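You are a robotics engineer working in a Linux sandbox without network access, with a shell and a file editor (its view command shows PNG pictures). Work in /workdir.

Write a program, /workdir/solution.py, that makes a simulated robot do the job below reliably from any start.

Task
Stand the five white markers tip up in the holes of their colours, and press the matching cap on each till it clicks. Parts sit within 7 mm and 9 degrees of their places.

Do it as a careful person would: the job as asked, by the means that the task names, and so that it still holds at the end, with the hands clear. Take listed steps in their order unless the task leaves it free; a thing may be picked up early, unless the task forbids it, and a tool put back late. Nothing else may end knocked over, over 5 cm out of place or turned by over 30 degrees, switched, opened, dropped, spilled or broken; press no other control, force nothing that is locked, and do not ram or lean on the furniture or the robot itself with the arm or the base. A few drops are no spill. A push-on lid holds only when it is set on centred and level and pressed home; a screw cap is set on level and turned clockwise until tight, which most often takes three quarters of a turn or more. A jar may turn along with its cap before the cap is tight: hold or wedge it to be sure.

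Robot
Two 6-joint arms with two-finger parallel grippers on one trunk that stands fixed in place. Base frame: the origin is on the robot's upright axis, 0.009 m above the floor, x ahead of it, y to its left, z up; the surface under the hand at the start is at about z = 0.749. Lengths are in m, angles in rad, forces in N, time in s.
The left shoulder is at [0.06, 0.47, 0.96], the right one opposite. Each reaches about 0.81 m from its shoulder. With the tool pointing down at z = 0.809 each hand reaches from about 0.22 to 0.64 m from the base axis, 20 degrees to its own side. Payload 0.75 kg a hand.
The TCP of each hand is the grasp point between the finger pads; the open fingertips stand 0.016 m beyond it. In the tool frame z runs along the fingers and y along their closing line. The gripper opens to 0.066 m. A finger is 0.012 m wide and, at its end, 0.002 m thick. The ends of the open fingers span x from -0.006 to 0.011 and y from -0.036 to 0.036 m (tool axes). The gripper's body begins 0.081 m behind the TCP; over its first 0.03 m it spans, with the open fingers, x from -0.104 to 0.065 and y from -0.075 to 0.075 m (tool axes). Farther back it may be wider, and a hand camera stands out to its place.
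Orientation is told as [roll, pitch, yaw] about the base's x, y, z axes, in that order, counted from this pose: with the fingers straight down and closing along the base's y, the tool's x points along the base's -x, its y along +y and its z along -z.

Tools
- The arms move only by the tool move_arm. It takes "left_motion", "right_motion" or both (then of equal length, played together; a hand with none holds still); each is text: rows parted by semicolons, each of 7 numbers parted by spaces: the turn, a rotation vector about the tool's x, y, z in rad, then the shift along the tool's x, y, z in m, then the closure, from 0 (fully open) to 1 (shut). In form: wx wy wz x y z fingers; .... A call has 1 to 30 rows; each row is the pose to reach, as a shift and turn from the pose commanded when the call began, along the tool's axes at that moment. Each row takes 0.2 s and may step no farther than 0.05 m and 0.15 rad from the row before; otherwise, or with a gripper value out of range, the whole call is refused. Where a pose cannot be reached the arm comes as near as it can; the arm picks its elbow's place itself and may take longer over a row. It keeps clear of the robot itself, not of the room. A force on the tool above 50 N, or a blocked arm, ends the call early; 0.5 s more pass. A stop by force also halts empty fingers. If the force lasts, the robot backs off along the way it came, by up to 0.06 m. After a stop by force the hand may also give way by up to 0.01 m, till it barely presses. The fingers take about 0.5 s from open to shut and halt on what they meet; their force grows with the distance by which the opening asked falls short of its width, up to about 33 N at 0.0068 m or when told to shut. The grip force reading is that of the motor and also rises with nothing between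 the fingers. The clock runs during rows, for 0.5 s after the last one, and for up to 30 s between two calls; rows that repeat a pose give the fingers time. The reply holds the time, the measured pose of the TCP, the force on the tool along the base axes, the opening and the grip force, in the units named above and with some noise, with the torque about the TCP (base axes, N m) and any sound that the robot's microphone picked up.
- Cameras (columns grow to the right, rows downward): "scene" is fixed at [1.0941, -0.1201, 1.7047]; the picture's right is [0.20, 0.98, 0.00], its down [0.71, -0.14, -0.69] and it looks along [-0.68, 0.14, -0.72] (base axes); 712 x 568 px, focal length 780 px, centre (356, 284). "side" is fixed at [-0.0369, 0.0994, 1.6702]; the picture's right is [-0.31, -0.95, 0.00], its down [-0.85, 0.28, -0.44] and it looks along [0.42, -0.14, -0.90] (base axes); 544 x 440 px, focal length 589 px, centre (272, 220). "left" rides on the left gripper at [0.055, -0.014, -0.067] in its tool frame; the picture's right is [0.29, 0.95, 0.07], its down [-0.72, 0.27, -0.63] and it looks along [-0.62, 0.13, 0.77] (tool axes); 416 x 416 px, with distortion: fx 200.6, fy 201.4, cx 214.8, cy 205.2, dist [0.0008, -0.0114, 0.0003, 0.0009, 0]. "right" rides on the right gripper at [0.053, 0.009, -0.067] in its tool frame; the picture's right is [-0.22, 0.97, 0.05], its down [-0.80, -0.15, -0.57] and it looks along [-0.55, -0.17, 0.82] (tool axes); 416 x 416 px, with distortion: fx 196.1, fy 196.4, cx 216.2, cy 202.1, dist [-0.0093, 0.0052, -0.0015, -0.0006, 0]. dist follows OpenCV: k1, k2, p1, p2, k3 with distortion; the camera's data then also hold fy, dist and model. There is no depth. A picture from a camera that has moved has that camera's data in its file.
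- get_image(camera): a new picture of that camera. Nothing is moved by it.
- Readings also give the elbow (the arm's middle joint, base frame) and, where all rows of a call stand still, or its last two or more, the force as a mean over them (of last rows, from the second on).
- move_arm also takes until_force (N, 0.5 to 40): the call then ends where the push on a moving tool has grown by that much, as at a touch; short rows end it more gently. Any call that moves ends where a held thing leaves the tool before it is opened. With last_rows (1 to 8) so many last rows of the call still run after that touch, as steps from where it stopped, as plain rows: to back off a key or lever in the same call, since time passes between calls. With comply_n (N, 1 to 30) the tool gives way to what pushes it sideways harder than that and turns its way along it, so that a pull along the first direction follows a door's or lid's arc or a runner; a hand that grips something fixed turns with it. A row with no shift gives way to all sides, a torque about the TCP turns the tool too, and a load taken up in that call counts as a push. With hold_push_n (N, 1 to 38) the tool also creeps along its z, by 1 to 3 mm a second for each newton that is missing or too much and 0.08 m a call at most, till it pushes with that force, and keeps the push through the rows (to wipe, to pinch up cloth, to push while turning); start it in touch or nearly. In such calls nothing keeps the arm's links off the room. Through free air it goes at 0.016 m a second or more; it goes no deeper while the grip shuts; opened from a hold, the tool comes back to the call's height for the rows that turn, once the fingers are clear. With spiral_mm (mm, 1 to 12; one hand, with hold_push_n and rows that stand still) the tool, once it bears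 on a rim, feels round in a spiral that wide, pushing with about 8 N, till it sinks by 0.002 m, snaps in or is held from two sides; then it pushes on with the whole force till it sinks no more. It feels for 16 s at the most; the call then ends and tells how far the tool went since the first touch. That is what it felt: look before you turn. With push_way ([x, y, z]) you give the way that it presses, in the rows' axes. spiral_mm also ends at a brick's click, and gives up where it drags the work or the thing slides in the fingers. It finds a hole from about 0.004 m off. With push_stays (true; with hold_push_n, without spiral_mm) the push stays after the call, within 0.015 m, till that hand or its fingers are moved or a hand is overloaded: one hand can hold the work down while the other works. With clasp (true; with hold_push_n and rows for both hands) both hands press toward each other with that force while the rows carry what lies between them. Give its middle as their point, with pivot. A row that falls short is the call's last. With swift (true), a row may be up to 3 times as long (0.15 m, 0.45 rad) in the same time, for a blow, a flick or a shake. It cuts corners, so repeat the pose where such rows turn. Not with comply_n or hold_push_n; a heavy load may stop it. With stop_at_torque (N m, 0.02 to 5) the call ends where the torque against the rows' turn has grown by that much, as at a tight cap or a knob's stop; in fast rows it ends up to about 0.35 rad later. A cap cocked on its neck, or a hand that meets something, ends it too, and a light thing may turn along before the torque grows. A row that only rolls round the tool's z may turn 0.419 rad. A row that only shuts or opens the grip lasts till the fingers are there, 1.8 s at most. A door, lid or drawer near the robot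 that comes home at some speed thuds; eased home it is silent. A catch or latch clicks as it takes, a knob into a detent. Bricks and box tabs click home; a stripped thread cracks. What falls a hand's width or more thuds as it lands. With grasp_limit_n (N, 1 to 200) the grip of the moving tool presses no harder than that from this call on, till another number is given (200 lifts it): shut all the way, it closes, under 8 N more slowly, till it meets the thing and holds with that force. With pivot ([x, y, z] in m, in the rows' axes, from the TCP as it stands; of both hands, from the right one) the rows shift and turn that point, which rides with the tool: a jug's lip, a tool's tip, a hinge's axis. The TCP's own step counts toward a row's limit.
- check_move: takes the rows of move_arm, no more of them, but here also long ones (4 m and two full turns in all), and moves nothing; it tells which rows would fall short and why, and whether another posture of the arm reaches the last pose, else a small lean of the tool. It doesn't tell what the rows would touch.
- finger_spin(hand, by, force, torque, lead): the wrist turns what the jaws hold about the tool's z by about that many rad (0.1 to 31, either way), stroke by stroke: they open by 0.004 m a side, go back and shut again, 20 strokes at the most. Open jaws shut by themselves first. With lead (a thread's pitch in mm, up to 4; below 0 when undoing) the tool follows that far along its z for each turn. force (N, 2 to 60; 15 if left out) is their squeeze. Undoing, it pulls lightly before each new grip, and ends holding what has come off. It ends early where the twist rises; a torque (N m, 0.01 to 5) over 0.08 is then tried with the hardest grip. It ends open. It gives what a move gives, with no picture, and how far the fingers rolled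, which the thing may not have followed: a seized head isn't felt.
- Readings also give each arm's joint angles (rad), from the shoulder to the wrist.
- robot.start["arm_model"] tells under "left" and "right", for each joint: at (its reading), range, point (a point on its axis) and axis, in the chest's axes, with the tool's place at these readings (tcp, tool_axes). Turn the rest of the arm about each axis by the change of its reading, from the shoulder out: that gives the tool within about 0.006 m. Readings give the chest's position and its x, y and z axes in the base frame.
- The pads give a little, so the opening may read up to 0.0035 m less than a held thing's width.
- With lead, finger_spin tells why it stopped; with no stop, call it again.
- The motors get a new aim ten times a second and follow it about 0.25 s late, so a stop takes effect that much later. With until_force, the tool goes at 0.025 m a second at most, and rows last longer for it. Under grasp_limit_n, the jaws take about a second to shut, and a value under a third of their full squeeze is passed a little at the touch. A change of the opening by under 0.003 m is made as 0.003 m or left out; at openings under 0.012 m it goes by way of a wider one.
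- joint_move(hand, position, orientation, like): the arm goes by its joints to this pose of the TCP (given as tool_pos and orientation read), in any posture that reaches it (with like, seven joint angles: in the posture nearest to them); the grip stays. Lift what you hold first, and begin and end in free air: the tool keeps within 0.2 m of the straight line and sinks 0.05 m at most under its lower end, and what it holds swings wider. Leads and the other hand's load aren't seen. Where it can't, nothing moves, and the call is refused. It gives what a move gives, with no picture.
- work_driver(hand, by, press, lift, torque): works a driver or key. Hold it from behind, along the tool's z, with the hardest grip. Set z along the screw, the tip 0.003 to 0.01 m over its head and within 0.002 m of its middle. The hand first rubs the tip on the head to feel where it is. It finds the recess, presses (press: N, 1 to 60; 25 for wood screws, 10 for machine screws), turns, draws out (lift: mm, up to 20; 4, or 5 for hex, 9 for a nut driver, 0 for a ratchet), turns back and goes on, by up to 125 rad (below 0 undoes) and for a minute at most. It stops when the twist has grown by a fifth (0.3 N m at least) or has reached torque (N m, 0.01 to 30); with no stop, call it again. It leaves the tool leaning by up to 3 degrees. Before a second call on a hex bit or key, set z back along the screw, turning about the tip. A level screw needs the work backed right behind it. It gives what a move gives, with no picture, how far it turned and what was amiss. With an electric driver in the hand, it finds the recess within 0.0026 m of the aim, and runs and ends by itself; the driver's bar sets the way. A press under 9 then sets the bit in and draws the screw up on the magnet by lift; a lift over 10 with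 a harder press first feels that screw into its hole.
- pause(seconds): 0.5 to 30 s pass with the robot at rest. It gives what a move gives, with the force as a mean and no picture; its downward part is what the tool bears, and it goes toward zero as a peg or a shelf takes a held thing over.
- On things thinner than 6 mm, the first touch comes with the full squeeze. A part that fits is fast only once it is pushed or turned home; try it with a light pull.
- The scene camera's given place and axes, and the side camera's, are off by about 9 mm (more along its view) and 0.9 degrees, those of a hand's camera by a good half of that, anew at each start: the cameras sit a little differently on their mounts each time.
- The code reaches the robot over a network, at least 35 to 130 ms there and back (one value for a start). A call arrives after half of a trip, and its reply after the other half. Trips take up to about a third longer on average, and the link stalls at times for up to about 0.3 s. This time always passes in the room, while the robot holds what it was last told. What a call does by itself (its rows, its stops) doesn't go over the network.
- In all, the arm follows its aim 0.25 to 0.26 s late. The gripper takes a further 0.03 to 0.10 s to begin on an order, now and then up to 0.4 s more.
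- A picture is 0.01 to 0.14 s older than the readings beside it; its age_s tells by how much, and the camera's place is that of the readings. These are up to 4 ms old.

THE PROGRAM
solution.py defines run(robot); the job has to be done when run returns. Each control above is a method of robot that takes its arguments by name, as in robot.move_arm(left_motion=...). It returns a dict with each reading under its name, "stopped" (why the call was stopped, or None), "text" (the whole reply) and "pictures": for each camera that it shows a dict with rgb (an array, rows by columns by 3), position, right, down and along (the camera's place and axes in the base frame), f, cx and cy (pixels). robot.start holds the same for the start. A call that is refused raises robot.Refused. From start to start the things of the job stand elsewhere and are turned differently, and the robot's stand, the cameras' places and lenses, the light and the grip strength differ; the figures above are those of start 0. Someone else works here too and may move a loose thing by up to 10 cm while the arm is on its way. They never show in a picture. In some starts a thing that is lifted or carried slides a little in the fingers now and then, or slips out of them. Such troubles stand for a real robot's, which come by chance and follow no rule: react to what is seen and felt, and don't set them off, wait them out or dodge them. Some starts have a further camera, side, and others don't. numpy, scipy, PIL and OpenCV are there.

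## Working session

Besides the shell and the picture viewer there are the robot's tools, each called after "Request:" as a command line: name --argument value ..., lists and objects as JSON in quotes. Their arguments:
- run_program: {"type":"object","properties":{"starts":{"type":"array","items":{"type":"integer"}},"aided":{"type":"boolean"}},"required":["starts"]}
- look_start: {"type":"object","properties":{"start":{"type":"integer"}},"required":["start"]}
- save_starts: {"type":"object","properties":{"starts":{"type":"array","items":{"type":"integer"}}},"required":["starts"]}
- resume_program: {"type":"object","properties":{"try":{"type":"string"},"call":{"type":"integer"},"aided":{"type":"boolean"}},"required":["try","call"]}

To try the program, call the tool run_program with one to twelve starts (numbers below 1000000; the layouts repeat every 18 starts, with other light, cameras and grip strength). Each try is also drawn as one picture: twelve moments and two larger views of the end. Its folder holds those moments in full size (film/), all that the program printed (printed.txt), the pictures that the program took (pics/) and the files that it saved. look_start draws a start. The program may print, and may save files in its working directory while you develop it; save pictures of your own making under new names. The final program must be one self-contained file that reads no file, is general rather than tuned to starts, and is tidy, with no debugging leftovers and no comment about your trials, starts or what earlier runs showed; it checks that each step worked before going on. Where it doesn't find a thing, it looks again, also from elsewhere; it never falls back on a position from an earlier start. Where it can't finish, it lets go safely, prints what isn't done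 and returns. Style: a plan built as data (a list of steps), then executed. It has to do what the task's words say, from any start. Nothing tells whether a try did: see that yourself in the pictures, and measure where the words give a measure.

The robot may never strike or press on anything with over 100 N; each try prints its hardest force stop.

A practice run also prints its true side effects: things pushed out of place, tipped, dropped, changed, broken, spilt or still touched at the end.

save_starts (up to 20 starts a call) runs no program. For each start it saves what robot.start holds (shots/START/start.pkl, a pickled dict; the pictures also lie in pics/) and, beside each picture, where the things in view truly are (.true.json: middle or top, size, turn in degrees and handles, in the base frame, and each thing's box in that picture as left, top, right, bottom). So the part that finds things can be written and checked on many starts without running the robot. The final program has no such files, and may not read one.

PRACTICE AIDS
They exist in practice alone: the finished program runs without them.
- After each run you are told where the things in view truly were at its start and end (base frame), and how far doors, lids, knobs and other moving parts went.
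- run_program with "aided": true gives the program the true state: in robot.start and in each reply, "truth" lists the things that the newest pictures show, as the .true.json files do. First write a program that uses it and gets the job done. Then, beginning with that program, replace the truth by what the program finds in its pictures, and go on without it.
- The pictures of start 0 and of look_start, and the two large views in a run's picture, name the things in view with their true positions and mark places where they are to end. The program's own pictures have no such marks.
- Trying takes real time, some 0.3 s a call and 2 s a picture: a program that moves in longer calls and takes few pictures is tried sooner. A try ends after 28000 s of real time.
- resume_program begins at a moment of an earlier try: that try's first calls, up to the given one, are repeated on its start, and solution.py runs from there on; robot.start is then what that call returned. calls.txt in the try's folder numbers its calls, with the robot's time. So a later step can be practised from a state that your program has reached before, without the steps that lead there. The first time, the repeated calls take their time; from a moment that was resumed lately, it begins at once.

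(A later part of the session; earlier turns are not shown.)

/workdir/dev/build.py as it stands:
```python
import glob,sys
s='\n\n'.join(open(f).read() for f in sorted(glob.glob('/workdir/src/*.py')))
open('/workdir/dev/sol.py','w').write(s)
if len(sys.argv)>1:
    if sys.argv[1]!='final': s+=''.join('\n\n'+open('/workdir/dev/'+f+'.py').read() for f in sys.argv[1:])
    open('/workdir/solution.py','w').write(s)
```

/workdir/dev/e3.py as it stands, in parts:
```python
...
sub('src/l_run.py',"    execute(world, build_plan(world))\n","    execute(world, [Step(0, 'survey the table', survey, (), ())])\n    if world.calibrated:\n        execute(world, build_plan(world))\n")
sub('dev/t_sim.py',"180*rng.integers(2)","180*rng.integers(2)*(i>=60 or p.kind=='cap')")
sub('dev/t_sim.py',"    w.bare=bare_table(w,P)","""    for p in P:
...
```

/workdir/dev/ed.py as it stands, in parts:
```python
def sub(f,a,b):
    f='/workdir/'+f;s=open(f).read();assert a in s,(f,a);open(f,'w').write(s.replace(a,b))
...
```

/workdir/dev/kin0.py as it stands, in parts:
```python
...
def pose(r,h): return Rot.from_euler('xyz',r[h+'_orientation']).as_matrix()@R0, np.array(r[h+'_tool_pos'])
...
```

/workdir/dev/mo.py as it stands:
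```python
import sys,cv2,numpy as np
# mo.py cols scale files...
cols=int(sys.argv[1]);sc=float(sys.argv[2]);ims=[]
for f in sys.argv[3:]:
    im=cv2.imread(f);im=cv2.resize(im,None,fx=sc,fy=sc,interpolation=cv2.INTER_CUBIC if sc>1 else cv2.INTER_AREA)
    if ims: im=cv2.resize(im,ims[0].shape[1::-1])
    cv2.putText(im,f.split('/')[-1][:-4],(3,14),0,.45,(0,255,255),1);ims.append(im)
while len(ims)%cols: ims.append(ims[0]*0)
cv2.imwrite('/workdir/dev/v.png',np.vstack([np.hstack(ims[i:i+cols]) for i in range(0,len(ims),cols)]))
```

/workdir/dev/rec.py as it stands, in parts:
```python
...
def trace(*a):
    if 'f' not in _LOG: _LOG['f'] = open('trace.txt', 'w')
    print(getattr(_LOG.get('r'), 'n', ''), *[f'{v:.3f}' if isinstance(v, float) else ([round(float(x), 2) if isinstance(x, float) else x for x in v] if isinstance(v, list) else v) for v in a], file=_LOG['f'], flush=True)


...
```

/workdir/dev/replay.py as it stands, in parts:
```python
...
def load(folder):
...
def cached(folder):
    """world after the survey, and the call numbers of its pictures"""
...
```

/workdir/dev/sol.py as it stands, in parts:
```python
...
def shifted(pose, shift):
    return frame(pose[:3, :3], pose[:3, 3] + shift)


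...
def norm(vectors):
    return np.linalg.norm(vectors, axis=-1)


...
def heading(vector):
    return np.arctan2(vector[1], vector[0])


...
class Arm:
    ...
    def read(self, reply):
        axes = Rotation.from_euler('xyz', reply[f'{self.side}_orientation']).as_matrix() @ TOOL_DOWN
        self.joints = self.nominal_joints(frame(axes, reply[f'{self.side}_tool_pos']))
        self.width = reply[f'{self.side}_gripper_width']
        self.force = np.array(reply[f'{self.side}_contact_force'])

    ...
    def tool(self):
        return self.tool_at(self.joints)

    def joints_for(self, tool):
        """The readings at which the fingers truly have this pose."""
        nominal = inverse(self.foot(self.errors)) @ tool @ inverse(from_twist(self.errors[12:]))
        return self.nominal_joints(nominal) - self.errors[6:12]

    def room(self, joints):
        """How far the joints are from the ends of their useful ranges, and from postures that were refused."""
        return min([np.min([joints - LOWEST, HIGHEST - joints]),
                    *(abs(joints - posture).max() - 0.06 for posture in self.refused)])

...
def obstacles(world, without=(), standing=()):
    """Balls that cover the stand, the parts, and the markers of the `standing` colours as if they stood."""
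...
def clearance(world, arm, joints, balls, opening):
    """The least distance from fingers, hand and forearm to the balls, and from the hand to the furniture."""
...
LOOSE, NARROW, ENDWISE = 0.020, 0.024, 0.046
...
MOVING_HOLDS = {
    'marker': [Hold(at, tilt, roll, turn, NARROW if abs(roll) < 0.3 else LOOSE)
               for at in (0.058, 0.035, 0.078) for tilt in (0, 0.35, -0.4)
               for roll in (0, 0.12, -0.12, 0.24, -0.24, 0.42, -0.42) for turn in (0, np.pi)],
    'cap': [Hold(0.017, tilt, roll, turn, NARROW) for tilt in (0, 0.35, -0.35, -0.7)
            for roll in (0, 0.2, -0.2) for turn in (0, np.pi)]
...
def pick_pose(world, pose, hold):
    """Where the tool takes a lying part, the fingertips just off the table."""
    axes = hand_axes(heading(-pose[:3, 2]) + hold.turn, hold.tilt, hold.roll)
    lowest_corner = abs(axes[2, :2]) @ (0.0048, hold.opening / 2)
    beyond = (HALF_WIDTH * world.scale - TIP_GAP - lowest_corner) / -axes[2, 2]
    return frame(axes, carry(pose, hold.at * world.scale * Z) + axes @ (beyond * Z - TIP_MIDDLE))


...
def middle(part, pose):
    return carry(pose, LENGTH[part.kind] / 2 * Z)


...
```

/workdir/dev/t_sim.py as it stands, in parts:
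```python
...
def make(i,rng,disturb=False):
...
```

```bash
cd /workdir/dev && python build.py && cat > t216.py <<'E'
from replay import *
w,_=cached('/workdir/runs/019_start216')
a=w.arms[0]
for n in range(91,131):
    name,kw,r=w.robot.L[n-1]
    if name!='move_arm': print(n,name,kw,r['file'].split('/')[-1]);continue
    a.read(r)
    rows=kw.get('left_motion','').split(';')
    print(n,len(rows),rows[-1],'|',a.tool[:3,3]*1e3,a.force,round(a.width*1e3,1),np.round(a.joints*1e3),r['stopped'],[l for l in r['text'].split('\n') if not l.startswith(('left','right','time','chest'))])
print(w.table)
E
python t216.py; cd ..; rm -f dev/v.png; python dev/mo.py 3 0.6 runs/019_start216/d00{93,97}_red_marker.jpg runs/019_start216/d01{07,12,15,24}_red_marker.jpg
```

```text
91 2  0.00000 0.00000 0.00000 0.00000 0.00000 0.00000 0.63636 | [531.7 145.5 832.3] [-1.  -0.2  0. ] 34.2 [-570.  936.  823.  -85. 1404. 2401.] None []
92 7  0.03765 0.42386 0.05097 -0.11908 -0.08483 0.01953 0.63636 | [402.7 195.3 827.6] [ 4.6 -3.4 -2. ] 34.2 [-787.  372. 1961.  498.  636. 1826.] None []
93 get_image {'camera': 'left'} 112_left.png
94 10  0.02965 -0.01161 0.00797 -0.02017 -0.00862 0.05012 0.63636 | [400.9 198.8 782.8] [ 0.2 -1.3  1.4] 34.2 [-781.  471. 1992.  609.  521. 1709.] None []
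95 2  -0.00209 0.00897 -0.00283 0.00406 0.00513 -0.00270 0.63636 | [402.7 198.6 783.6] [-1.1  2.6  1. ] 34.2 [-784.  476. 1980.  613.  541. 1704.] None []
96 3  -0.02789 0.01536 -0.00838 0.00705 0.00539 -0.01134 0.63636 | [403.3 196.8 786.4] [ 1.  -0.3 -4. ] 34.2 [-785.  470. 1979.  613.  540. 1703.] None []
97 get_image {'camera': 'left'} 117_left.png
98 5  0.02473 -0.01184 0.00226 -0.01206 -0.00599 0.02659 0.63636 | [408.9 190.9 782.7] [-6.8  5.8 23.6] 34.2 [-788.  490. 1970.  674.  511. 1642.] None []
99 2  0.01383 -0.01676 0.00610 -0.00687 -0.00544 0.00552 0.63636 | [409.5 190.7 782.5] [-5.8  3.8 30.8] 34.2 [-786.  491. 1970.  676.  506. 1649.] None []
100 1 0.00643 -0.00795 -0.00671 -0.00314 -0.00247 0.00230 0.63636 | [409.6 190.6 782.4] [-3.9  2.1 36.9] 34.2 [-785.  491. 1968.  668.  506. 1661.] None []
101 1 0.00288 -0.00398 -0.00945 -0.00183 -0.00124 0.00104 0.63636 | [409.8 190.7 782.4] [-4.3  3.4 38.5] 34.2 [-784.  491. 1967.  663.  507. 1664.] None []
102 1 -0.00172 -0.00151 0.00066 -0.00209 0.00112 -0.00010 0.63636 | [409.8 190.7 782.4] [-3.9  3.3 38.7] 34.2 [-784.  491. 1967.  663.  506. 1661.] None []
103 1 -0.00059 -0.00059 -0.00074 -0.00052 0.00019 0.00008 0.63636 | [409.9 190.7 782.5] [-1.9  2.5 38.5] 34.2 [-783.  491. 1967.  663.  506. 1657.] None []
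104 1 -0.00111 -0.00020 0.00028 -0.00038 0.00039 -0.00004 0.63636 | [409.9 190.7 782.5] [-2.3  2.  37.7] 34.2 [-783.  491. 1968.  663.  505. 1657.] None []
105 2  0.00000 0.00000 0.00000 0.00000 0.00000 0.00000 1.00000 | [409.9 190.6 782.5] [-1.4  2.3 37.9] 34.2 [-783.  491. 1968.  663.  505. 1657.] None []
106 9  -0.07248 0.04747 0.00201 0.04708 0.01585 -0.08639 1.00000 | [407.4 193.1 840.5] [-0.6  0.6 -3.4] 34.2 [-779.  342. 1961.  494.  626. 1843.] None []
107 get_image {'camera': 'left'} 128_left.png
108 20  -0.67760 0.29891 -2.45227 -0.03182 0.01744 -0.03452 1.00000 | [366.7 156.3 874. ] [ 1.1 -0.9  1.3] 34.2 [-1126.   364.  2091.  1327.   940. -1698.] None []
109 4  0.03346 -0.13845 -0.50823 0.00072 -0.01958 -0.00786 1.00000 | [353.  136.9 867.5] [ 0.4 -1.6  0.9] 34.2 [-1199.   425.  2116.  1495.  1008. -2408.] None []
110 get_image {'camera': 'left'} 131_left.png
111 get_image {'camera': 'scene'} 132_scene.png
112 get_image {'camera': 'side'} 133_side.png
113 9  0.02076 -0.01609 -0.02567 -0.01154 -0.01255 0.05004 1.00000 | [399.9 131.2 850.4] [-2.1  2.4  2.5] 34.2 [-1087.   523.  2027.  1623.   952. -2450.] None []
114 4  0.00525 -0.02644 -0.01802 -0.01753 -0.00200 -0.00552 1.00000 | [402.7 129.8 858.5] [-1.  -0.1 -3.1] 34.2 [-1082.   505.  2023.  1621.   947. -2431.] None []
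115 get_image {'camera': 'left'} 136_left.png
116 3  -0.00454 0.00228 0.01175 0.01580 -0.00012 0.00500 1.00000 | [402.9 129.8 851.5] [-1.6  3.5  2.4] 34.2 [-1084.   531.  2021.  1641.   962. -2474.] None []
117 2  0.01321 0.01101 -0.02592 -0.00591 -0.00340 -0.00413 1.00000 | [401.5 128.7 849.4] [-0.3 -0.2 -3.9] 34.2 [-1086.   531.  2020.  1634.   950. -2472.] None []
118 1 0.00008 -0.01848 0.00922 -0.00415 -0.00027 -0.00039 1.00000 | [402.1 127.9 851.5] [ 1.3  0.2 -3.3] 34.2 [-1085.   528.  2021.  1642.   952. -2473.] None []
119 7  -0.01516 0.01795 0.03266 0.01768 0.00436 0.00641 1.00000 | [401.4 129.4 844. ] [-1.5  2.3  2.4] 34.2 [-1087.   547.  2017.  1637.   958. -2468.] None []
120 5  -0.00154 -0.01284 -0.00884 0.02349 -0.00122 0.01265 1.00000 | [401.6 128.9 816.8] [-1.1  2.3  2.6] 34.2 [-1088.   627.  2000.  1680.   970. -2550.] None []
121 2  0.00000 0.00000 0.00000 0.00000 0.00000 0.00000 0.69697 | [401.6 128.7 816.8] [-1.6  3.1  2.4] 34.2 [-1088.   627.  2001.  1684.   969. -2552.] None []
122 5  -0.00809 0.01127 -0.00018 -0.00344 0.00809 -0.05410 0.69697 | [355.4 131.5 837.2] [ 2.  -2.4 -3.7] 34.2 [-1201.   530.  2095.  1573.  1023. -2535.] None []
123 2  0.00000 0.00000 0.00000 0.00000 0.00000 0.00000 0.30303 | [355.3 132.9 836.9] [ 2.4 -3.4 -3.9] 46.4 [-1201.   530.  2095.  1566.  1024. -2526.] None []
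124 get_image {'camera': 'left'} 146_left.png
125 get_image {'camera': 'scene'} 147_scene.png
126 get_image {'camera': 'side'} 148_side.png
127 16  0.05022 1.08561 0.06066 -0.15716 0.31472 -0.09057 0.30303 | [ 331.9  471.5 1023.3] [ 0.6 -0.3 -3.1] 46.4 [  -8. -291. 2012.   -4. 1418.    1.] None ['heard: thud']
128 get_image {'camera': 'scene'} 150_scene.png
129 get_image {'camera': 'side'} 151_side.png
130 2  0.00000 0.00000 0.00000 0.00000 0.00000 0.00000 0.00000 | [ 331.9  471.  1024.1] [ 1.9  0.1 -1.7] 66.1 [  -6. -292. 2010.   -9. 1420.    4.] None []
0.7510346401783032
```

View /workdir/dev/v.png

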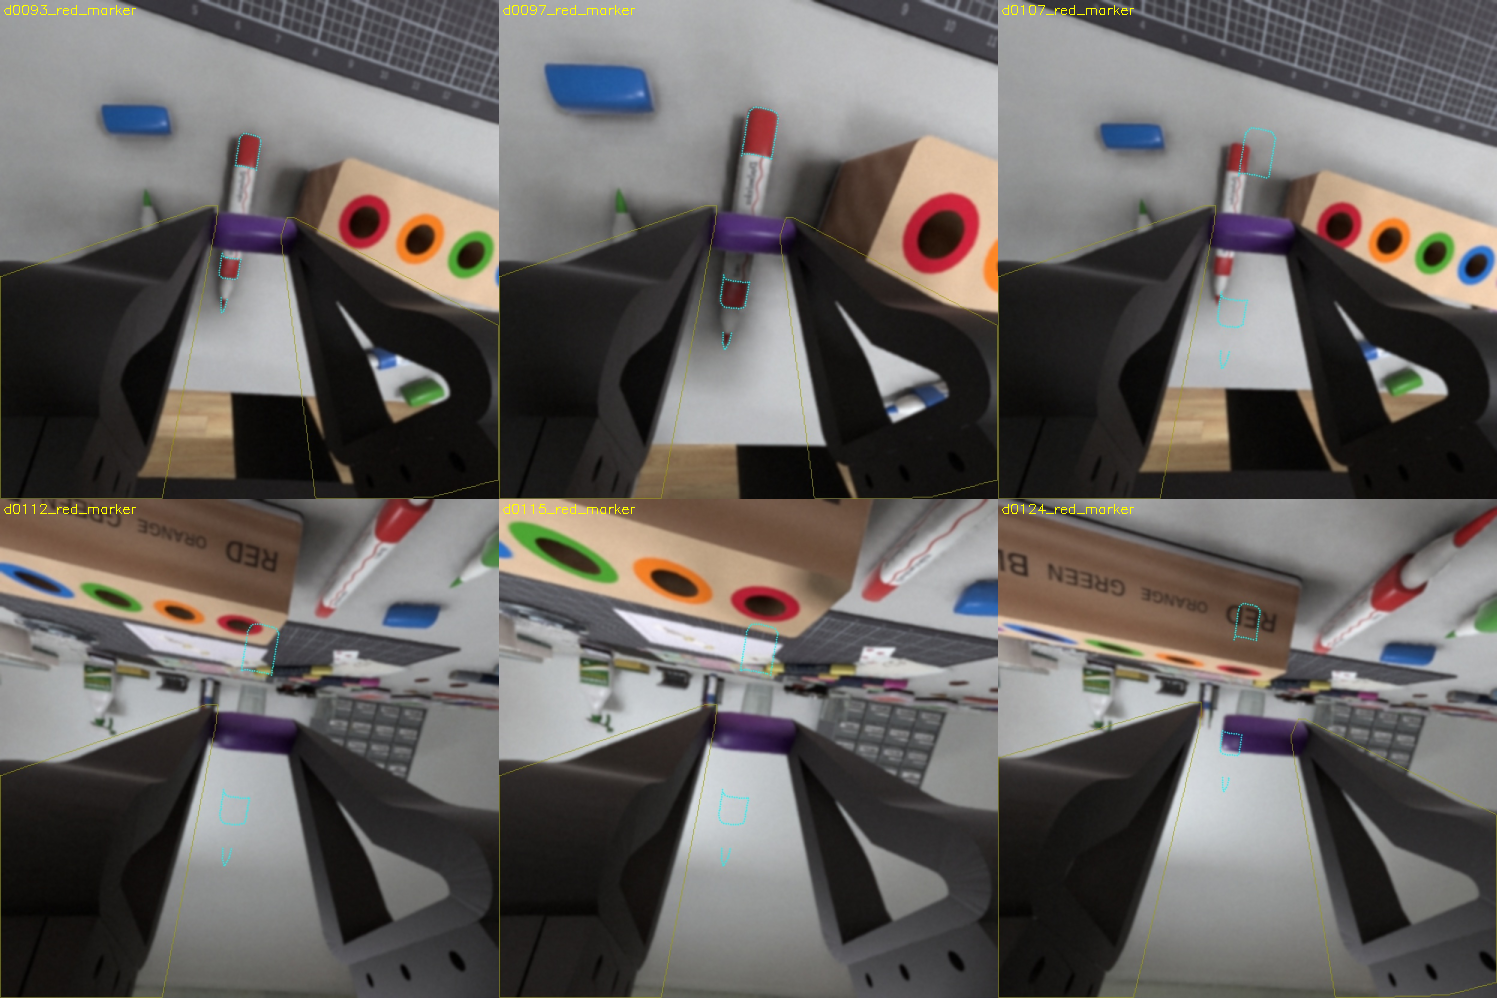

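```bash
cd /workdir && grep -H "gripped 0.03" runs/01*/trace.txt | cut -c1-170; echo; grep -h "gripped" runs/01[3-9]*/trace.txt | awk '{print $3}' | sort | uniq -c; cd dev; sed -i 's/range(91,131)/range(74,92)/' t216.py; python t216.py; cd ..; rm -f dev/v.png; python - <<'E'
import cv2,glob
f=sorted(glob.glob('runs/019_start216/pics/1[01]*_s*.png'));print(f)
E
```

```text
runs/010_start0/trace.txt:85 gripped 0.034 [ 1.6 -1.4  0. ] [ 3.1  1.4 10.7] [ 3.  18.7 10.7] [  0.4 -57.3  -0. ]
runs/011_start111/trace.txt:367 gripped 0.034 [6.4 4.7 0.7] [ 2.5 -0.3 11. ] [  2.4 -17.4  10.9] [ 0.1 57.3  0.5]
runs/012_start118/trace.txt:366 gripped 0.034 [1.4 1.  3.3] [ 1.9  0.3 11.5] [ 2.  17.5 11.3] [ -0.3 -57.3   0.7]
runs/012_start118/trace.txt:421 gripped 0.034 [5.  5.4 0.5] [ 2.1 -0.3 11. ] [  2.1 -17.5  11.1] [ 0.1 57.3 -0.2]
runs/012_start119/trace.txt:295 gripped 0.034 [ 1.2 -0.7 -0.5] [ 2.4 -0.7 11.4] [  2.2 -17.9  11.2] [ 0.7 57.3  0.4]
runs/012_start119/trace.txt:389 gripped 0.034 [-0.9  0.   1.8] [ 2.4 -0.1 11.3] [  2.2 -17.3  11.6] [ 0.4 57.3 -1.1]
runs/012_start119/trace.txt:458 gripped 0.035 [5.5 2.7 0.2] [ 1.6  0.3 11.2] [  1.1 -16.9  12.5] [ 1.6 57.1 -4.1]
runs/013_start110/trace.txt:351 gripped 0.035 [-1.1  1.3  2.6] [ 2.2  0.1 11.3] [  2.2 -17.5  11.4] [ 0.2 57.3 -0.3]
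runs/013_start115/trace.txt:443 gripped 0.035 [-1.5  0.8  6.5] [ 2.4 -0.6 10.1] [  3.3 -18.1  11.2] [-3.  57.1 -3.5]
runs/013_start116/trace.txt:371 gripped 0.034 [-1.5  0.1  4.8] [ 2.5  0.2 12. ] [ 2.2 17.5 11.8] [  0.7 -57.3   0.6]
runs/013_start116/trace.txt:419 gripped 0.034 [0.5 0.4 1.7] [ 3.6 -0.1 11.3] [ 3.8 17.2 11.3] [ -0.7 -57.3  -0.2]
runs/013_start117/trace.txt:439 gripped 0.034 [-1.   1.1  1.9] [ 2.2 -0.1 11.5] [ 2.3 17.1 11.1] [ -0.5 -57.3   1.2]
runs/017_start108/trace.txt:86 gripped 0.034 [-0.9  0.8  3.6] [ 1.9 -0.5  9.2] [ 2.  16.8  9.5] [ -0.1 -57.3  -1.2]
runs/017_start110/trace.txt:326 gripped 0.035 [-1.5  3.3  2.4] [ 2.9 -0.9 11. ] [  2.9 -18.5  10.9] [-0.  57.3  0.4]
runs/017_start116/trace.txt:461 gripped 0.034 [1.6 2.  0.3] [ 4.   2.1 11.4] [ 3.9 19.4 11.2] [  0.3 -57.3   0.8]
runs/017_start116/trace.txt:521 gripped 0.034 [ 0.8  2.3 -0.5] [ 2.8  1.2 11.7] [ 2.8 18.5 11.7] [  0.1 -57.3   0.1]
runs/017_start117/trace.txt:486 gripped 0.034 [ 1.7 -1.3  0.4] [ 1.9 -0.7 11.4] [ 1.9 16.5 11.3] [  0.  -57.3   0.2]
runs/017_start123/trace.txt:356 gripped 0.034 [ 0.5 -1.7  6.3] [ 3.1 -0.8 10.3] [ 3.2 16.4  9.9] [ -0.4 -57.3   1.3]
runs/018_start108/trace.txt:86 gripped 0.034 [ 9.2 -7.4 -0.8] [ 3.2  3.3 13.3] [ 3.2 20.6 13.5] [ -0.  -57.3  -0.4]
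runs/018_start200/trace.txt:324 gripped 0.035 [-2.   2.9  2. ] [ 3.4  2.2 10.7] [  3.5 -15.2  11. ] [-0.4 57.3 -0.8]
runs/018_start201/trace.txt:409 gripped 0.034 [-6.6 -4.9  1.6] [ 2.5  0.3 11.1] [  2.5 -16.7  11.2] [-0.1 57.3 -0.3]
runs/018_start205/trace.txt:438 gripped 0.035 [-3.4  2.   2.8] [ 4.  -1.3 11.7] [  4.7 -18.7  12.5] [-2.5 57.2 -2.9]
runs/019_start206/trace.txt:380 gripped 0.034 [-1.3 -0.8  2.6] [ 2.7 -0.2 11.3] [ 2.4 17.1 11. ] [  0.7 -57.3   0.9]
runs/019_start206/trace.txt:430 gripped 0.034 [0.4 0.8 3.4] [ 2.6  0.6 11.2] [ 2.7 17.8 11.2] [ -0.3 -57.3  -0.2]
runs/019_start207/trace.txt:470 gripped 0.034 [ 1.1 -1.6  2.4] [ 2.5 -0.4 10.3] [ 2.7 16.7  9.8] [ -0.7 -57.3   1.5]
runs/019_start208/trace.txt:409 gripped 0.034 [-0.8 -1.5  0.4] [ 2.9 -0.7 11.7] [  3.  -17.9  11.6] [-0.2 57.3  0.2]
runs/019_start209/trace.txt:315 gripped 0.034 [-2.2  4.4  3.1] [ 3.6  1.3 11.8] [  3.6 -15.9  11.8] [ 0.1 57.3 -0.2]
runs/019_start209/trace.txt:414 gripped 0.034 [-1.5  1.2  4.5] [ 1.   0.7 10.9] [  0.9 -16.5  11.4] [ 0.4 57.3 -1.4]
runs/019_start209/trace.txt:482 gripped 0.035 [2.5 0.4 6. ] [ 3.4 -1.8 11.2] [  3.  -19.   12.1] [ 1.2 57.2 -3.2]
runs/019_start213/trace.txt:379 gripped 0.034 [-0.5  1.2  6.3] [ 2.4  0.7 11.5] [ 2.3 17.9 11.5] [  0.3 -57.3   0.3]
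runs/019_start216/trace.txt:79 gripped 0.034 [-1.6  1.9  1.1] [ 2.  -0.4  9.4] [ 1.9 16.9 10.1] [  0.1 -57.3  -2.1]
runs/019_start216/trace.txt:105 gripped 0.034 [-1.4  2.3 37.9] [-10.5  -7.4  21.7] [37.1 -8.  44.7] [-51.6   0.6 -24.9]

    140 0.013
    296 0.014
     16 0.015
      2 0.016
     19 0.034
      6 0.035
74 get_image {'camera': 'left'} 091_left.png
75 6  -0.02781 0.01339 0.00862 0.00096 0.00696 0.03478 0.30303 | [487.4  82.9 769.6] [ 1.  -0.7  1.3] 46.0 [-702. 1045.  822.  -89. 1296. -845.] None []
76 1 0.00266 -0.00533 -0.00394 -0.00121 -0.00148 -0.00118 0.30303 | [487.4  83.6 767.1] [-5.8  4.5  1. ] 46.0 [-702. 1049.  821.  -85. 1295. -848.] None []
77 1 -0.00036 0.00036 -0.00055 0.00021 -0.00024 -0.00068 0.30303 | [487.4  83.6 767.1] [-3.9  3.   1.1] 46.0 [-702. 1049.  821.  -85. 1295. -848.] None []
78 1 -0.00036 0.00036 -0.00055 0.00021 -0.00024 -0.00068 0.30303 | [486.9  83.1 767.1] [-5.9  5.2  1.3] 46.0 [-704. 1051.  818.  -83. 1298. -849.] None []
79 2  0.00000 0.00000 0.00000 0.00000 0.00000 0.00000 1.00000 | [486.7  83.5 767.7] [-1.6  1.9  1.1] 34.2 [-704. 1049.  820.  -82. 1299. -853.] None []
80 7  0.02356 -0.01959 0.00849 0.00399 -0.00482 -0.07864 1.00000 | [486.6  84.1 826.9] [ 1.2 -0.1 -2.8] 34.2 [-703.  972.  769.  -80. 1434. -859.] None []
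81 get_image {'camera': 'left'} 099_left.png
82 20  0.02247 0.02630 2.58811 -0.04556 0.05238 0.04106 1.00000 | [523.9 136.8 797.5] [ 5.1 -3.9 -0.2] 34.2 [-591.  987.  843.  -87. 1347. 1859.] None []
83 4  -0.00366 0.00197 0.52129 0.01227 -0.00375 0.00374 1.00000 | [531.1 145.4 795.8] [ 3.2 -1.6  1.6] 34.2 [-571.  989.  845.  -86. 1338. 2396.] None []
84 4  0.00250 0.00950 0.00161 0.00292 -0.00187 0.02305 1.00000 | [532.2 145.5 777.3] [ 2.2 -0.1  1.5] 34.2 [-571. 1009.  868.  -84. 1282. 2403.] None []
85 1 0.00158 -0.00105 -0.00838 -0.00022 -0.00015 0.00207 1.00000 | [531.1 146.4 772.7] [-3.4  2.7  1.5] 34.2 [-572. 1016.  871.  -82. 1279. 2398.] None []
86 1 -0.01256 0.01269 0.00891 0.00355 0.00386 -0.00025 1.00000 | [533.6 145.4 771.1] [-6.5  3.9  2.1] 34.2 [-572. 1022.  864.  -80. 1270. 2399.] None []
87 2  0.00000 0.00000 0.00000 0.00000 0.00000 0.00000 0.30303 | [533.7 145.3 771.1] [-5.9  4.4  1.2] 46.4 [-572. 1023.  862.  -80. 1271. 2401.] None []
88 7  -0.01716 0.00662 0.01048 -0.00482 0.00528 -0.07652 0.30303 | [531.9 145.2 829.7] [ 2.9 -1.2 -1.3] 46.4 [-570.  938.  829.  -88. 1393. 2409.] None []
89 get_image {'camera': 'scene'} 108_scene.png
90 get_image {'camera': 'side'} 109_side.png
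91 2  0.00000 0.00000 0.00000 0.00000 0.00000 0.00000 0.63636 | [531.7 145.5 832.3] [-1.  -0.2  0. ] 34.2 [-570.  936.  823.  -85. 1404. 2401.] None []
0.7510346401783032
['runs/019_start216/pics/108_scene.png', 'runs/019_start216/pics/109_side.png']
```

```bash
cd /workdir/dev && cat t_sim.py ed.py m2.py; ls
```

```text
from replay import *
import json,time
class R:
    class Refused(Exception):pass
def make(i,rng,disturb=False):
    r=R();r.start=pickle.load(open(f'/workdir/shots/{i}/start.pkl','rb'));th={}
    for f in glob.glob(f'/workdir/shots/{i}/pics/*.true.json'):
        for t in json.load(open(f))['things']: th[t['name'].replace('brush marker','marker').replace('marker cap','cap').replace('marker stand','stand')]=t
    w=World(r);w.scale=th['stand']['size'][0]/.205;w.table=th['red marker']['centre'][2]-.0074
    P=[Picture(c,r.start['pictures'][c],w.table,[]) for c in w.fixed]
    S=most_agreed([s for p in P for s in sight_stand(p,w.table,w.scale,NEAR_TABLE)]);w.stand=S.thing
    w.stand.pose=w.resting(w.stand,frame(S.pose[:3,:3],th['stand']['centre']));w.calibrated=True
    for p in w.parts:
        t=th[p.name];p.pose=lying_pose(np.r_[t['centre'][:2],w.table+.0074],rot(np.radians(t['yaw']+90+180*rng.integers(2)*(disturb or p.kind=='cap'))*Z)@X,LENGTH[p.kind]*w.scale);p.state='lying'
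    for p in P:
        m=np.zeros_like(p.greys)
        for t in json.load(open(f'/workdir/shots/{i}/pics/000_{p.camera}.true.json'))['things']:
            if 'marker' in t['name']: b=t['box'];p.greys[max(0,b[1]):b[3],max(0,b[0]):b[2]]=2
    w.bare=bare_table(w,P)
    for a in w.arms: a.errors=rng.normal(size=18)*a.spread*np.r_[[.4]*9,[.8]*9];a.joints=a.rest
    if disturb:
        for p in rng.choice(w.parts,2,replace=False):
            for _ in range(100):
                d=rng.uniform(.04,.1)*rot(rng.uniform(0,6.3)*Z)@X;T=shifted(p.pose,d);s=spine(w,p,T);o=obstacles(w,[p])
                if (norm(s[:,None,:2]-o[:,:2])-o[:,3]-.007).min()>.012 and s[:,0].min()>.24: p.pose=T;break
    return w
log=[]
def take(w,p,a,h):
    a.load,a.hold,p.state=None,h,'lying';a.width=.044
    travel(w,a,a.joints_for(shifted(pick_pose(w,p.pose,h),HOVER*Z)));g=inverse(pick_pose(w,p.pose,h))@p.pose
    a.load,p.state,a.width=p,'held',.014;a.grasp=g if h.opening==ENDWISE else between_pads(g)
def lay_down(w,a,pose):
    travel(w,a,a.joints_for(shifted(pick_pose(w,pose,a.hold._replace(roll=0)),HOVER*Z)))
    log.append(f'{a.load.name[0]}{a.load.kind[0]}>');a.load.pose,a.load.state,a.load=pose,'lying',None
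def place(w,p):
    a,h=lay_ready(w,p);e=ease_of_pick(w,a,p.pose,h,obstacles(w,[p]));take(w,p,a,h);worth,yaw=best_approach(w,a,p,a.grasp)
    travel(w,a,a.joints_for(drawn_back(upright_pose(a.grasp,w.hole(p.colour)+(.01 if p.kind=='marker' else .098)*Z,yaw),STAND_OFF)))
    if min(e,worth)<.3: log.append(f'{p.name[0]}{p.kind[0]}({e:.2f},{worth:.2f})')
    p.state='placed' if p.kind=='marker' else 'home';a.load=None
def swing(s,P): s.joints=P[-1]
def recover(w):
    for a in w.arms:
        if a.load: a.load.state,a.load='lying',None
Arm.swing=swing
sol.take,sol.lay_down,sol.stand_marker,sol.put_cap_on,sol.recover=take,lay_down,place,place,recover
sol.keep_track=sol.survey=lambda w:None
sol.print=lambda s:log.append('!'+s.split(': ')[1].replace('no arm can take the ','').replace(' to its hole.','').replace(' marker','M').replace(' cap','C'));sol.MOST_TRIES=3
if __name__=='__main__':
  for i in eval(sys.argv[1]):
    t=time.time();log.clear()
    try: w=make(i%60,np.random.default_rng(i),i>=60)
    except Exception as e: print(i,'nomake');continue
    execute(w,sol.build_plan(w))
    print(i,i%60%18,w.bare[::12,::12].sum(),' '.join(log),'LEFT '*any(p.state=='lying' for p in w.parts),'%.0fs'%(time.time()-t),flush=True)
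def sub(f,a,b):
    f='/workdir/'+f;s=open(f).read();assert a in s,(f,a);open(f,'w').write(s.replace(a,b))
def cut(f,a,b,new):
    f='/workdir/'+f;s=open(f).read();i=s.index(a);j=s.index(b,i) if b else len(s);open(f,'w').write(s[:i]+new+s[j:])
_pd = press_down


def press_down(arm, farthest):
    _LOG['k'] = _LOG.get('k', 0) + (farthest < 0.01)
    if farthest > 0.01 or _LOG['k'] % 2: trace('TOP' if farthest > 0.01 else 'PINCH'); _pd(arm, farthest)
a.txt
b.txt
build.py
cal0.pkl
cal11.pkl
cal16.pkl
calib.py
col.py
crops.pkl
crops013.pkl
crops017.pkl
ds.pkl
ds.py
ds2.py
e1.py
e2.py
e3.py
e4.py
e5.py
e6.py
ed.py
fing.py
fing2.py
fr.py
fr2.py
fr3.py
fr4.py
fr5.py
kerr.py
kerr2.py
kin0.py
kp.py
m0.png
m1.png
m1.py
m2.png
m2.py
m3.png
m_survey.py
mo.py
mont.py
pic.py
pl.py
pnp.py
rec.py
rep.py
replay.py
sol.py
summ.py
t216.py
t_cal.py
t_coax.py
t_false.py
t_find.py
t_id.py
t_id2.py
t_k.py
t_m2.py
t_m3.py
t_m4.py
t_m5.py
t_m6.py
t_m7.py
t_m8.py
t_mouth.py
t_plan.py
t_set.py
t_sim.py
t_taper.py
t_tip.py
t_why.py
t_why2.py
tip013.pkl
tip017.pkl
v2.png
vis0.py
z.png
z.py
z2.png
```

```bash
cd /workdir/dev && python - <<'E'
from ed import *
sub('dev/t_sim.py',"{a.load.kind[0]}>')","{a.load.kind[0]}'+'>E'[a.hold.opening==ENDWISE])")
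sub('dev/t_sim.py',"sol.keep_track=sol.survey=lambda w:None","sol.keep_track=sol.survey=lambda w:None\nsol.find_mouth=lambda w,p:None\nif os.environ.get('NOEND'): MOVING_HOLDS['cap']=[h for h in MOVING_HOLDS['cap'] if h.opening!=ENDWISE]")
E
export OMP_NUM_THREADS=1 OPENBLAS_NUM_THREADS=1
(timeout 550 python t_sim.py "list(range(0,18))+list(range(60,96))" > a.txt 2>&1 &) ; NOEND=1 timeout 550 python t_sim.py "list(range(0,18))+list(range(60,96))" > b.txt 2>&1; sleep 5; paste -d'|' a.txt b.txt | cut -c1-200
```

```text
0 0 533 pc> gm> rc> gc>  18s|0 0 533 pc> gm> rc> gc>  17s
1 1 608 bm> rc> bc>  11s|1 1 608 bm> rc> bc>  10s
2 2 524 gm> rm> pm> rc> gc> bcE  13s|2 2 524 gm> rm> pm> rc> gc> bc>  13s
3 3 647 gm> om> bc> rc>  14s|3 3 647 gm> om> bc> rc>  14s
4 4 475 om> pm> rm> gm> bm> rc> ocE bcE pcE  13s|4 4 475 om> pm> rm> gm> bm> rc> oc> bc> pc>  14s
5 5 577 pm> rm> rcE pc>  10s|5 5 577 pm> rm> rc> pc>  10s
6 6 596 rm> rc>  10s|6 6 596 rm> rc>  10s
7 7 585 om> gm> pc>  9s|7 7 585 om> gm> pc>  9s
8 8 498 om> bm> pm> pc>  9s|8 8 498 om> bm> pm> pc>  10s
9 9 521 om> pm> rc> bc> pc>  10s|9 9 521 om> pm> rc> bc> pc>  10s
10 10 531 om> pm> oc> rm> rc>  14s|10 10 531 om> pm> oc> rm> rc>  14s
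11 11 458 rm> oc> bc>  9s|11 11 458 rm> oc> bc>  9s
12 12 522 bm> rc> oc> gc> bc>  9s|12 12 522 bm> rc> oc> gc> bc>  9s
13 13 538 bm> rm> gm> pc> rc> oc> bc>  14s|13 13 538 bm> rm> gm> pc> rc> oc> bc>  14s
14 nomake|14 nomake
15 15 576 om> gm> bm> rcE  11s|15 15 576 om> gm> bm> rc>  11s
16 16 503 pm> oc>  8s|16 16 503 pm> oc>  8s
17 17 719 rm> rc> oc>  16s|17 17 719 rm> rc> oc>  16s
60 0 533 pc> gm> rc>  11s|60 0 533 pc> gm> rc>  11s
61 1 608 gm> rc> bc>  10s|61 1 608 gm> rc> bc>  10s
62 2 524 rm> om> gm> bm> gc> bc>  11s|62 2 524 rm> om> gm> bm> gc> bc>  12s
63 3 647 bc> rc> oc>  12s|63 3 647 bc> rc> oc>  13s
64 4 475 pm> rm> om> oc> bcE  11s|64 4 475 pm> rm> om> oc> bc>  12s
65 5 577 pm> rm> pc>  9s|65 5 577 pm> rm> pc>  9s
66 6 596 rm> om> bm> pm> rc>  11s|66 6 596 rm> om> bm> pm> rc>  11s
67 7 585 om>  8s|67 7 585 om>  8s
68 8 498 pm> om> rc> pc>  9s|68 8 498 pm> om> rc> pc>  9s
69 9 521 bm> rc> oc> bc>  8s|69 9 521 bm> rc> oc> bc>  8s
70 10 531 om> pm> oc> !redC !redC !redC gm> bm> pm> !redC !redC !redC LEFT  15s|70 10 531 om> pm> oc> !redC !redC !redC gm> bm> pm> !redC !redC !redC LEFT  15s
71 11 458 rm> bm>  9s|71 11 458 rm> bm>  9s
72 12 522 bm> rc> oc> bc>  9s|72 12 522 bm> rc> oc> bc>  9s
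73 13 538 bm> rm> gm> pc> rc> oc>  15s|73 13 538 bm> rm> gm> pc> rc> oc>  15s
74 nomake|74 nomake
75 15 576 om> bm> rcE  10s|75 15 576 om> bm> rc>  10s
76 16 503 pm> oc>  9s|76 16 503 pm> oc>  9s
77 17 719 rm> pm> rc> oc>  18s|77 17 719 rm> pm> rc> oc>  18s
78 0 532 pc> gm> rc> oc>  17s|78 0 532 pc> gm> rc> oc>  17s
79 1 633 bm> gm> rc> gc> bc>  12s|79 1 633 bm> gm> rc> gc> bc>  12s
80 2 534 rm> om> gm> rc> gc>  12s|80 2 534 rm> om> gm> rc> gc>  12s
81 nomake|81 nomake
82 4 475 rm> om> pm> rc> ocE gc> bcE pc>  12s|82 4 475 bc> rm> om> pm> rc> oc> gc> pc>  13s
83 5 574 pm> pm> rcE pc>  10s|83 5 574 pm> pm> rc> pc>  10s
84 nomake|84 nomake
85 7 581 om> pc>  8s|85 7 581 om> pc>  8s
86 8 496 rm> om> pm> rc> oc> bc> pc>  11s|86 8 496 rm> om> pm> rc> oc> bc> pc>  11s
87 9 521 rm> rc> bc>  9s|87 9 521 rm> rc> bc>  9s
88 10 539 !purpleM !purpleM !purpleM bm> om> !purpleM !purpleM !purpleM oc> rcE LEFT  16s|88 10 539 !purpleM !purpleM rc> !purpleM bm> om> !purpleM !purpleM !purpleM oc> LEFT  14s
89 11 455 rm> bm>  8s|89 11 455 rm> bm>  8s
90 12 522 rc> oc> gc> bc> pc>  9s|90 12 522 rc> oc> gc> bc> pc>  9s
91 13 538 bm> rm> gm> rc>  12s|91 13 538 bm> rm> gm> rc>  12s
92 14 558 rm> bm> pm> om> gm> rc> bc>  17s|92 14 558 rm> bm> pm> om> gm> rc> bc>  17s
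93 nomake|93 nomake
94 16 517 pm>  9s|94 16 517 pm>  9s
```

```bash
cd /workdir/dev; cat > t_w3.py <<'E'
from t_sim import *
for i,name in ((70,'red cap'),(88,'purple marker')):
    w=make(i%60,np.random.default_rng(i),True)
    print(i,'table',w.table,'stand',w.stand.pose[:3,3]*1e3,np.degrees(heading(w.stand.pose[:3,0])))
    for p in w.parts: print('  ',p.name,middle(p,p.pose)*1e3,round(np.degrees(heading(p.pose[:3,2]))))
    p=next(p for p in w.parts if p.name==name);balls=obstacles(w,[p])
    R=[]
    for a in w.arms:
        for h in MOVING_HOLDS[p.kind]:
            t=pick_pose(w,p.pose,h);J=[a.joints_for(shifted(t,r*Z)) for r in (0,.03,.06)]
            R.append((min(a.room(j) for j in J),min(clearance(w,a,j,balls,h.opening) for j in J),a.side,tuple(h),J[0]))
    for r in sorted(R,key=lambda r:-min(r[0]/.15,r[1]/.007))[:6]: print(np.round(r[0],3),np.round(r[1]*1e3,1),*r[2:])
E
python t_w3.py
```

```text
70 table 0.7476 stand [336.  198.  793.6] -82.59891310805916
   red marker [257.7 382.  755. ] 6
   orange marker [299.7 335.  755. ] -4
   green marker [404.8  -3.7 755. ] 14
   blue marker [341.7  55.9 755. ] 14
   purple marker [234.9 218.3 755. ] -80
   red cap [210.1  39.1 755. ] -130
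   orange cap [284.9 109.  755. ] -7
   green cap [338.5 473.5 755. ] 101
   blue cap [325.  -55.9 755. ] -88
   purple cap [243.9 -82.  755. ] 28
0.342 -0.0 right (0.017, -0.7, 0, -1.5707963267948966, 0.046) [ 1.   0.8  1.5  1.   1.  -2. ]
0.054 -0.2 right (0.017, 0.35, -0.2, 3.141592653589793, 0.024) [1.2 1.1 0.7 0.4 1.6 0.2]
-0.003 -1.6 right (0.017, -0.35, 0.2, 0, 0.024) [ 1.2  1.1  0.8  0.4  1.6 -2.9]
0.447 -4.1 left (0.017, 0.35, -0.2, 3.141592653589793, 0.024) [-1.1  0.7  1.6 -0.5  1.  -1.7]
0.45 -4.7 left (0.017, -0.35, 0.2, 0, 0.024) [-1.1  0.7  1.6 -0.5  1.   1.4]
0.019 -5.4 left (0.017, -0.7, 0, -1.5707963267948966, 0.046) [-1.1  1.1  0.9 -0.3  1.8  2.7]
88 table 0.7476 stand [336.  198.  793.6] -82.32226913697264
   red marker [257.7 382.  755. ] 6
   orange marker [299.7 335.  755. ] -4
   green marker [334.3   7.1 755. ] -166
   blue marker [341.7  55.9 755. ] 14
   purple marker [269.8 252.5 755. ] 100
   red cap [209.9  38.9 755. ] 50
   orange cap [255.5  70.6 755. ] 173
   green cap [279.  495.9 755. ] 101
   blue cap [325.  -56.1 755. ] 92
   purple cap [243.9 -82.  755. ] 28
0.597 -1.7 left (0.058, 0.35, -0.12, 3.141592653589793, 0.024) [-1.   0.4  2.1  0.2  0.9  0.1]
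0.645 -2.7 left (0.035, 0.35, -0.12, 3.141592653589793, 0.024) [-1.   0.5  2.   0.2  1.   0.1]
0.195 -3.1 left (0.035, 0, -0.12, 3.141592653589793, 0.024) [-0.9  0.3  2.3  0.1  0.5  0.2]
0.557 -3.4 left (0.078, 0.35, -0.12, 3.141592653589793, 0.024) [-1.   0.4  2.2  0.2  0.9  0.1]
0.042 -3.9 left (0.035, 0, 0.12, 0, 0.024) [-0.9  0.3  2.3  0.1  0.5 -2.9]
-0.085 -2.2 left (0.035, -0.4, 0.12, 0, 0.024) [-1.   0.5  2.   0.2  1.  -3. ]
```

View /workdir/runs/019_start208/film.png

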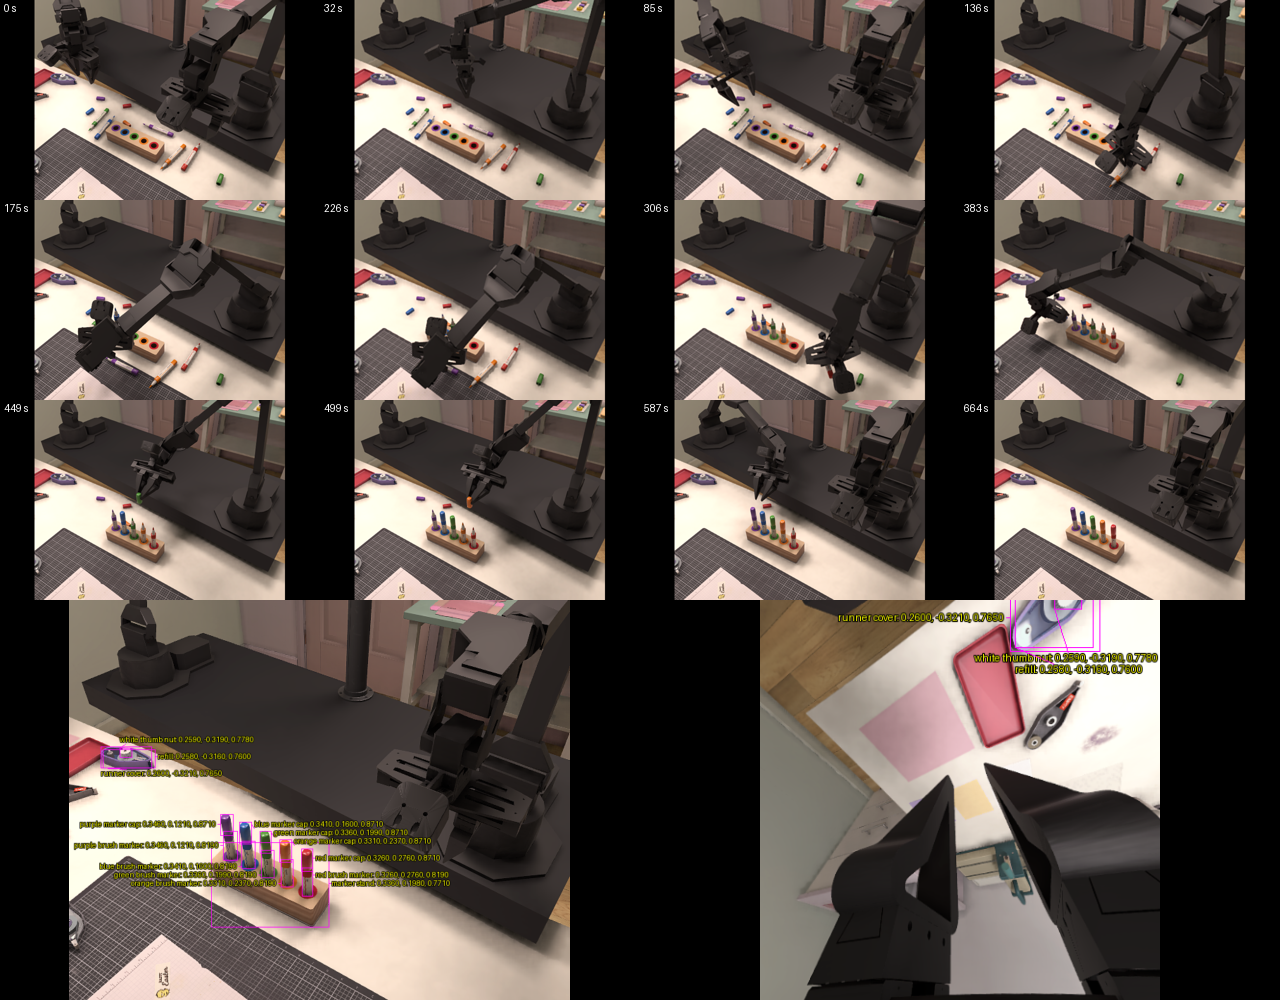

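```bash
cd /workdir && grep -h " plan " runs/01[1-9]*/trace.txt | grep -o " \(marker\|cap\) .*('.*), array" | sed "s/ [-0-9].*('[a-z]*', / /; s/, array//; s/3.141592653589793/pi/; s/-\?1.5707963267948966/h/" | sort | uniq -c | sort -k2,2 -k1,1nr; python - <<'E'
import glob,re,numpy as np
M=[];F=[]
for f in glob.glob('/workdir/runs/01[7-9]*/trace.txt'):
    for l in open(f):
        t=l.split()
        if len(t)>1 and t[1]=='load':
            v=[np.array(x.replace(',',' ').split(),float) for x in re.findall(r'\[(.*?)\]',l)];M.append((max(v[3]),f.split('/')[-2],t[0]))
print(len(M),sorted(M)[:10])
E
cd dev; cat > t_f.py <<'E'
from replay import *
out=[]
for folder in sorted(glob.glob('/workdir/runs/01[89]_*')):
    S,L=load(folder);T=[l.split() for l in open(folder+'/trace.txt')]
    pr={int(t[0]) for t in T if t[1]=='press'};pr|={n+1 for n in pr}
    for n,(name,kw,r) in enumerate(L,1):
        if name=='move_arm' and n not in pr:
            side=next(k for k in kw if k.endswith('motion')).split('_')[0]
            nxt=next((t[1] for t in T if int(t[0])>=n),'')
            out.append((round(norm(np.array(r[side+'_contact_force'])),1),r[side+'_contact_force'],folder[-3:],n,nxt))
for o in sorted(out,reverse=True)[:34]: print(o)
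E
python t_f.py
```

```text
     30  cap (0.017, 0, 0, 0, 0.024)
     14  cap (0.017, -0.7, 0, h, 0.046)
     12  cap (0.017, 0.35, 0, h, 0.046)
      9  cap (0.017, 0, 0, pi, 0.024)
      8  cap (0.017, 0.35, 0, pi, 0.024)
      6  cap (0.017, -0.7, 0.2, pi, 0.024)
      3  cap (0.017, -0.7, 0, pi, 0.024)
      3  cap (0.017, 0, 0, h, 0.046)
      2  cap (0.017, -0.35, 0, h, 0.046)
      2  cap (0.017, -0.35, 0, pi, 0.024)
      2  cap (0.017, -0.7, 0, 0, 0.024)
      2  cap (0.017, -0.7, 0.2, 0, 0.024)
      1  cap (0.017, -0.35, -0.2, 0, 0.024)
      1  cap (0.017, 0.35, 0.2, 0, 0.024)
      1  cap (0.017, 0.35, 0.2, pi, 0.024)
     19  marker (0.058, 0, 0, 0, 0.024)
     12  marker (0.035, 0, 0, 0, 0.024)
      7  marker (0.058, 0, 0, pi, 0.024)
      6  marker (0.035, 0, 0, pi, 0.024)
      5  marker (0.035, 0.35, 0, pi, 0.024)
      4  marker (0.078, 0.35, 0, pi, 0.024)
      3  marker (0.035, 0, 0.12, 0, 0.024)
      3  marker (0.035, 0.35, -0.12, pi, 0.024)
      3  marker (0.058, 0, -0.24, 0, 0.024)
      3  marker (0.058, 0.35, 0, pi, 0.024)
      3  marker (0.078, 0, 0, 0, 0.024)
      3  marker (0.078, 0.35, 0.12, 0, 0.024)
      2  marker (0.035, -0.4, 0.12, 0, 0.024)
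      2  marker (0.035, 0, -0.12, 0, 0.024)
      2  marker (0.035, 0, -0.12, pi, 0.024)
      2  marker (0.035, 0, 0.12, pi, 0.024)
      2  marker (0.035, 0, 0.24, pi, 0.024)
      2  marker (0.035, 0.35, -0.24, pi, 0.024)
      2  marker (0.035, 0.35, 0.12, 0, 0.024)
      2  marker (0.058, 0, 0.24, 0, 0.024)
      1  marker (0.035, 0, -0.24, 0, 0.024)
      1  marker (0.058, 0.35, 0.12, pi, 0.024)
      1  marker (0.078, 0, -0.12, 0, 0.024)
      1  marker (0.078, 0, -0.24, 0, 0.024)
      1  marker (0.078, 0, 0.24, pi, 0.024)
1054 [(np.float64(0.04), '019_start216', '112'), (np.float64(0.05), '019_start216', '107'), (np.float64(0.08), '019_start216', '115'), (np.float64(0.58), '017_start122', '623'), (np.float64(0.59), '017_start122', '641'), (np.float64(0.59), '017_start123', '242'), (np.float64(0.6), '017_start122', '617'), (np.float64(0.6), '017_start122', '621'), (np.float64(0.6), '017_start122', '630'), (np.float64(0.6), '017_start122', '632')]
(39.0, [-3.9, 3.3, 38.7], '216', 102, 'gripped')
(38.9, [-4.3, 3.4, 38.5], '216', 101, 'gripped')
(38.6, [-1.9, 2.5, 38.5], '216', 103, 'gripped')
(38.0, [-1.4, 2.3, 37.9], '216', 105, 'gripped')
(37.8, [-2.3, 2.0, 37.7], '216', 104, 'gripped')
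(37.2, [-3.9, 2.1, 36.9], '216', 100, 'gripped')
(31.6, [-5.8, 3.8, 30.8], '216', 99, 'gripped')
(25.2, [-6.8, 5.8, 23.6], '216', 98, 'gripped')
(17.2, [-2.7, -4.0, 16.5], '213', 234, 'gripped')
(14.4, [-2.9, -3.2, 13.7], '211', 267, 'probe')
(13.9, [-3.4, -6.5, 11.8], '108', 210, 'probe')
(13.9, [-4.2, -0.3, 13.2], '204', 258, 'gripped')
(13.8, [0.3, 1.3, 13.7], '213', 233, 'gripped')
(13.6, [-12.2, 3.1, 5.2], '202', 149, 'plan')
(13.1, [-3.7, -5.2, 11.4], '213', 231, 'gripped')
(12.9, [-8.3, -8.3, 5.3], '203', 93, 'gripped')
(12.6, [9.4, -8.0, -2.3], '108', 83, 'gripped')
(12.5, [7.1, -9.7, -3.4], '217', 153, 'gripped')
(12.4, [9.5, -7.7, -1.8], '108', 74, 'take')
(12.4, [6.4, -10.2, -2.8], '217', 154, 'gripped')
(12.4, [-6.4, 9.6, 4.6], '215', 294, 'gripped')
(12.3, [6.3, 10.0, -3.3], '211', 417, 'gripped')
(12.3, [5.7, -10.6, -2.5], '217', 289, 'gripped')
(12.2, [8.4, -8.8, 0.2], '200', 75, 'gripped')
(12.2, [5.6, 10.5, -2.5], '211', 412, 'take')
(12.2, [-1.6, -0.2, 12.1], '204', 330, 'gripped')
(12.2, [-7.9, 5.6, 7.5], '213', 328, 'plan')
(12.1, [-8.9, 6.3, 5.3], '215', 129, 'gripped')
(11.9, [9.8, -6.6, -1.1], '108', 89, 'plan')
(11.9, [8.7, -7.9, -2.0], '216', 72, 'take')
(11.9, [7.2, -9.4, 1.5], '201', 26, 'calibrated')
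(11.8, [9.8, -6.1, -2.2], '108', 90, 'plan')
(11.8, [9.2, -7.4, -0.8], '108', 86, 'gripped')
(11.8, [4.2, 10.5, -3.2], '213', 409, 'probe')
```

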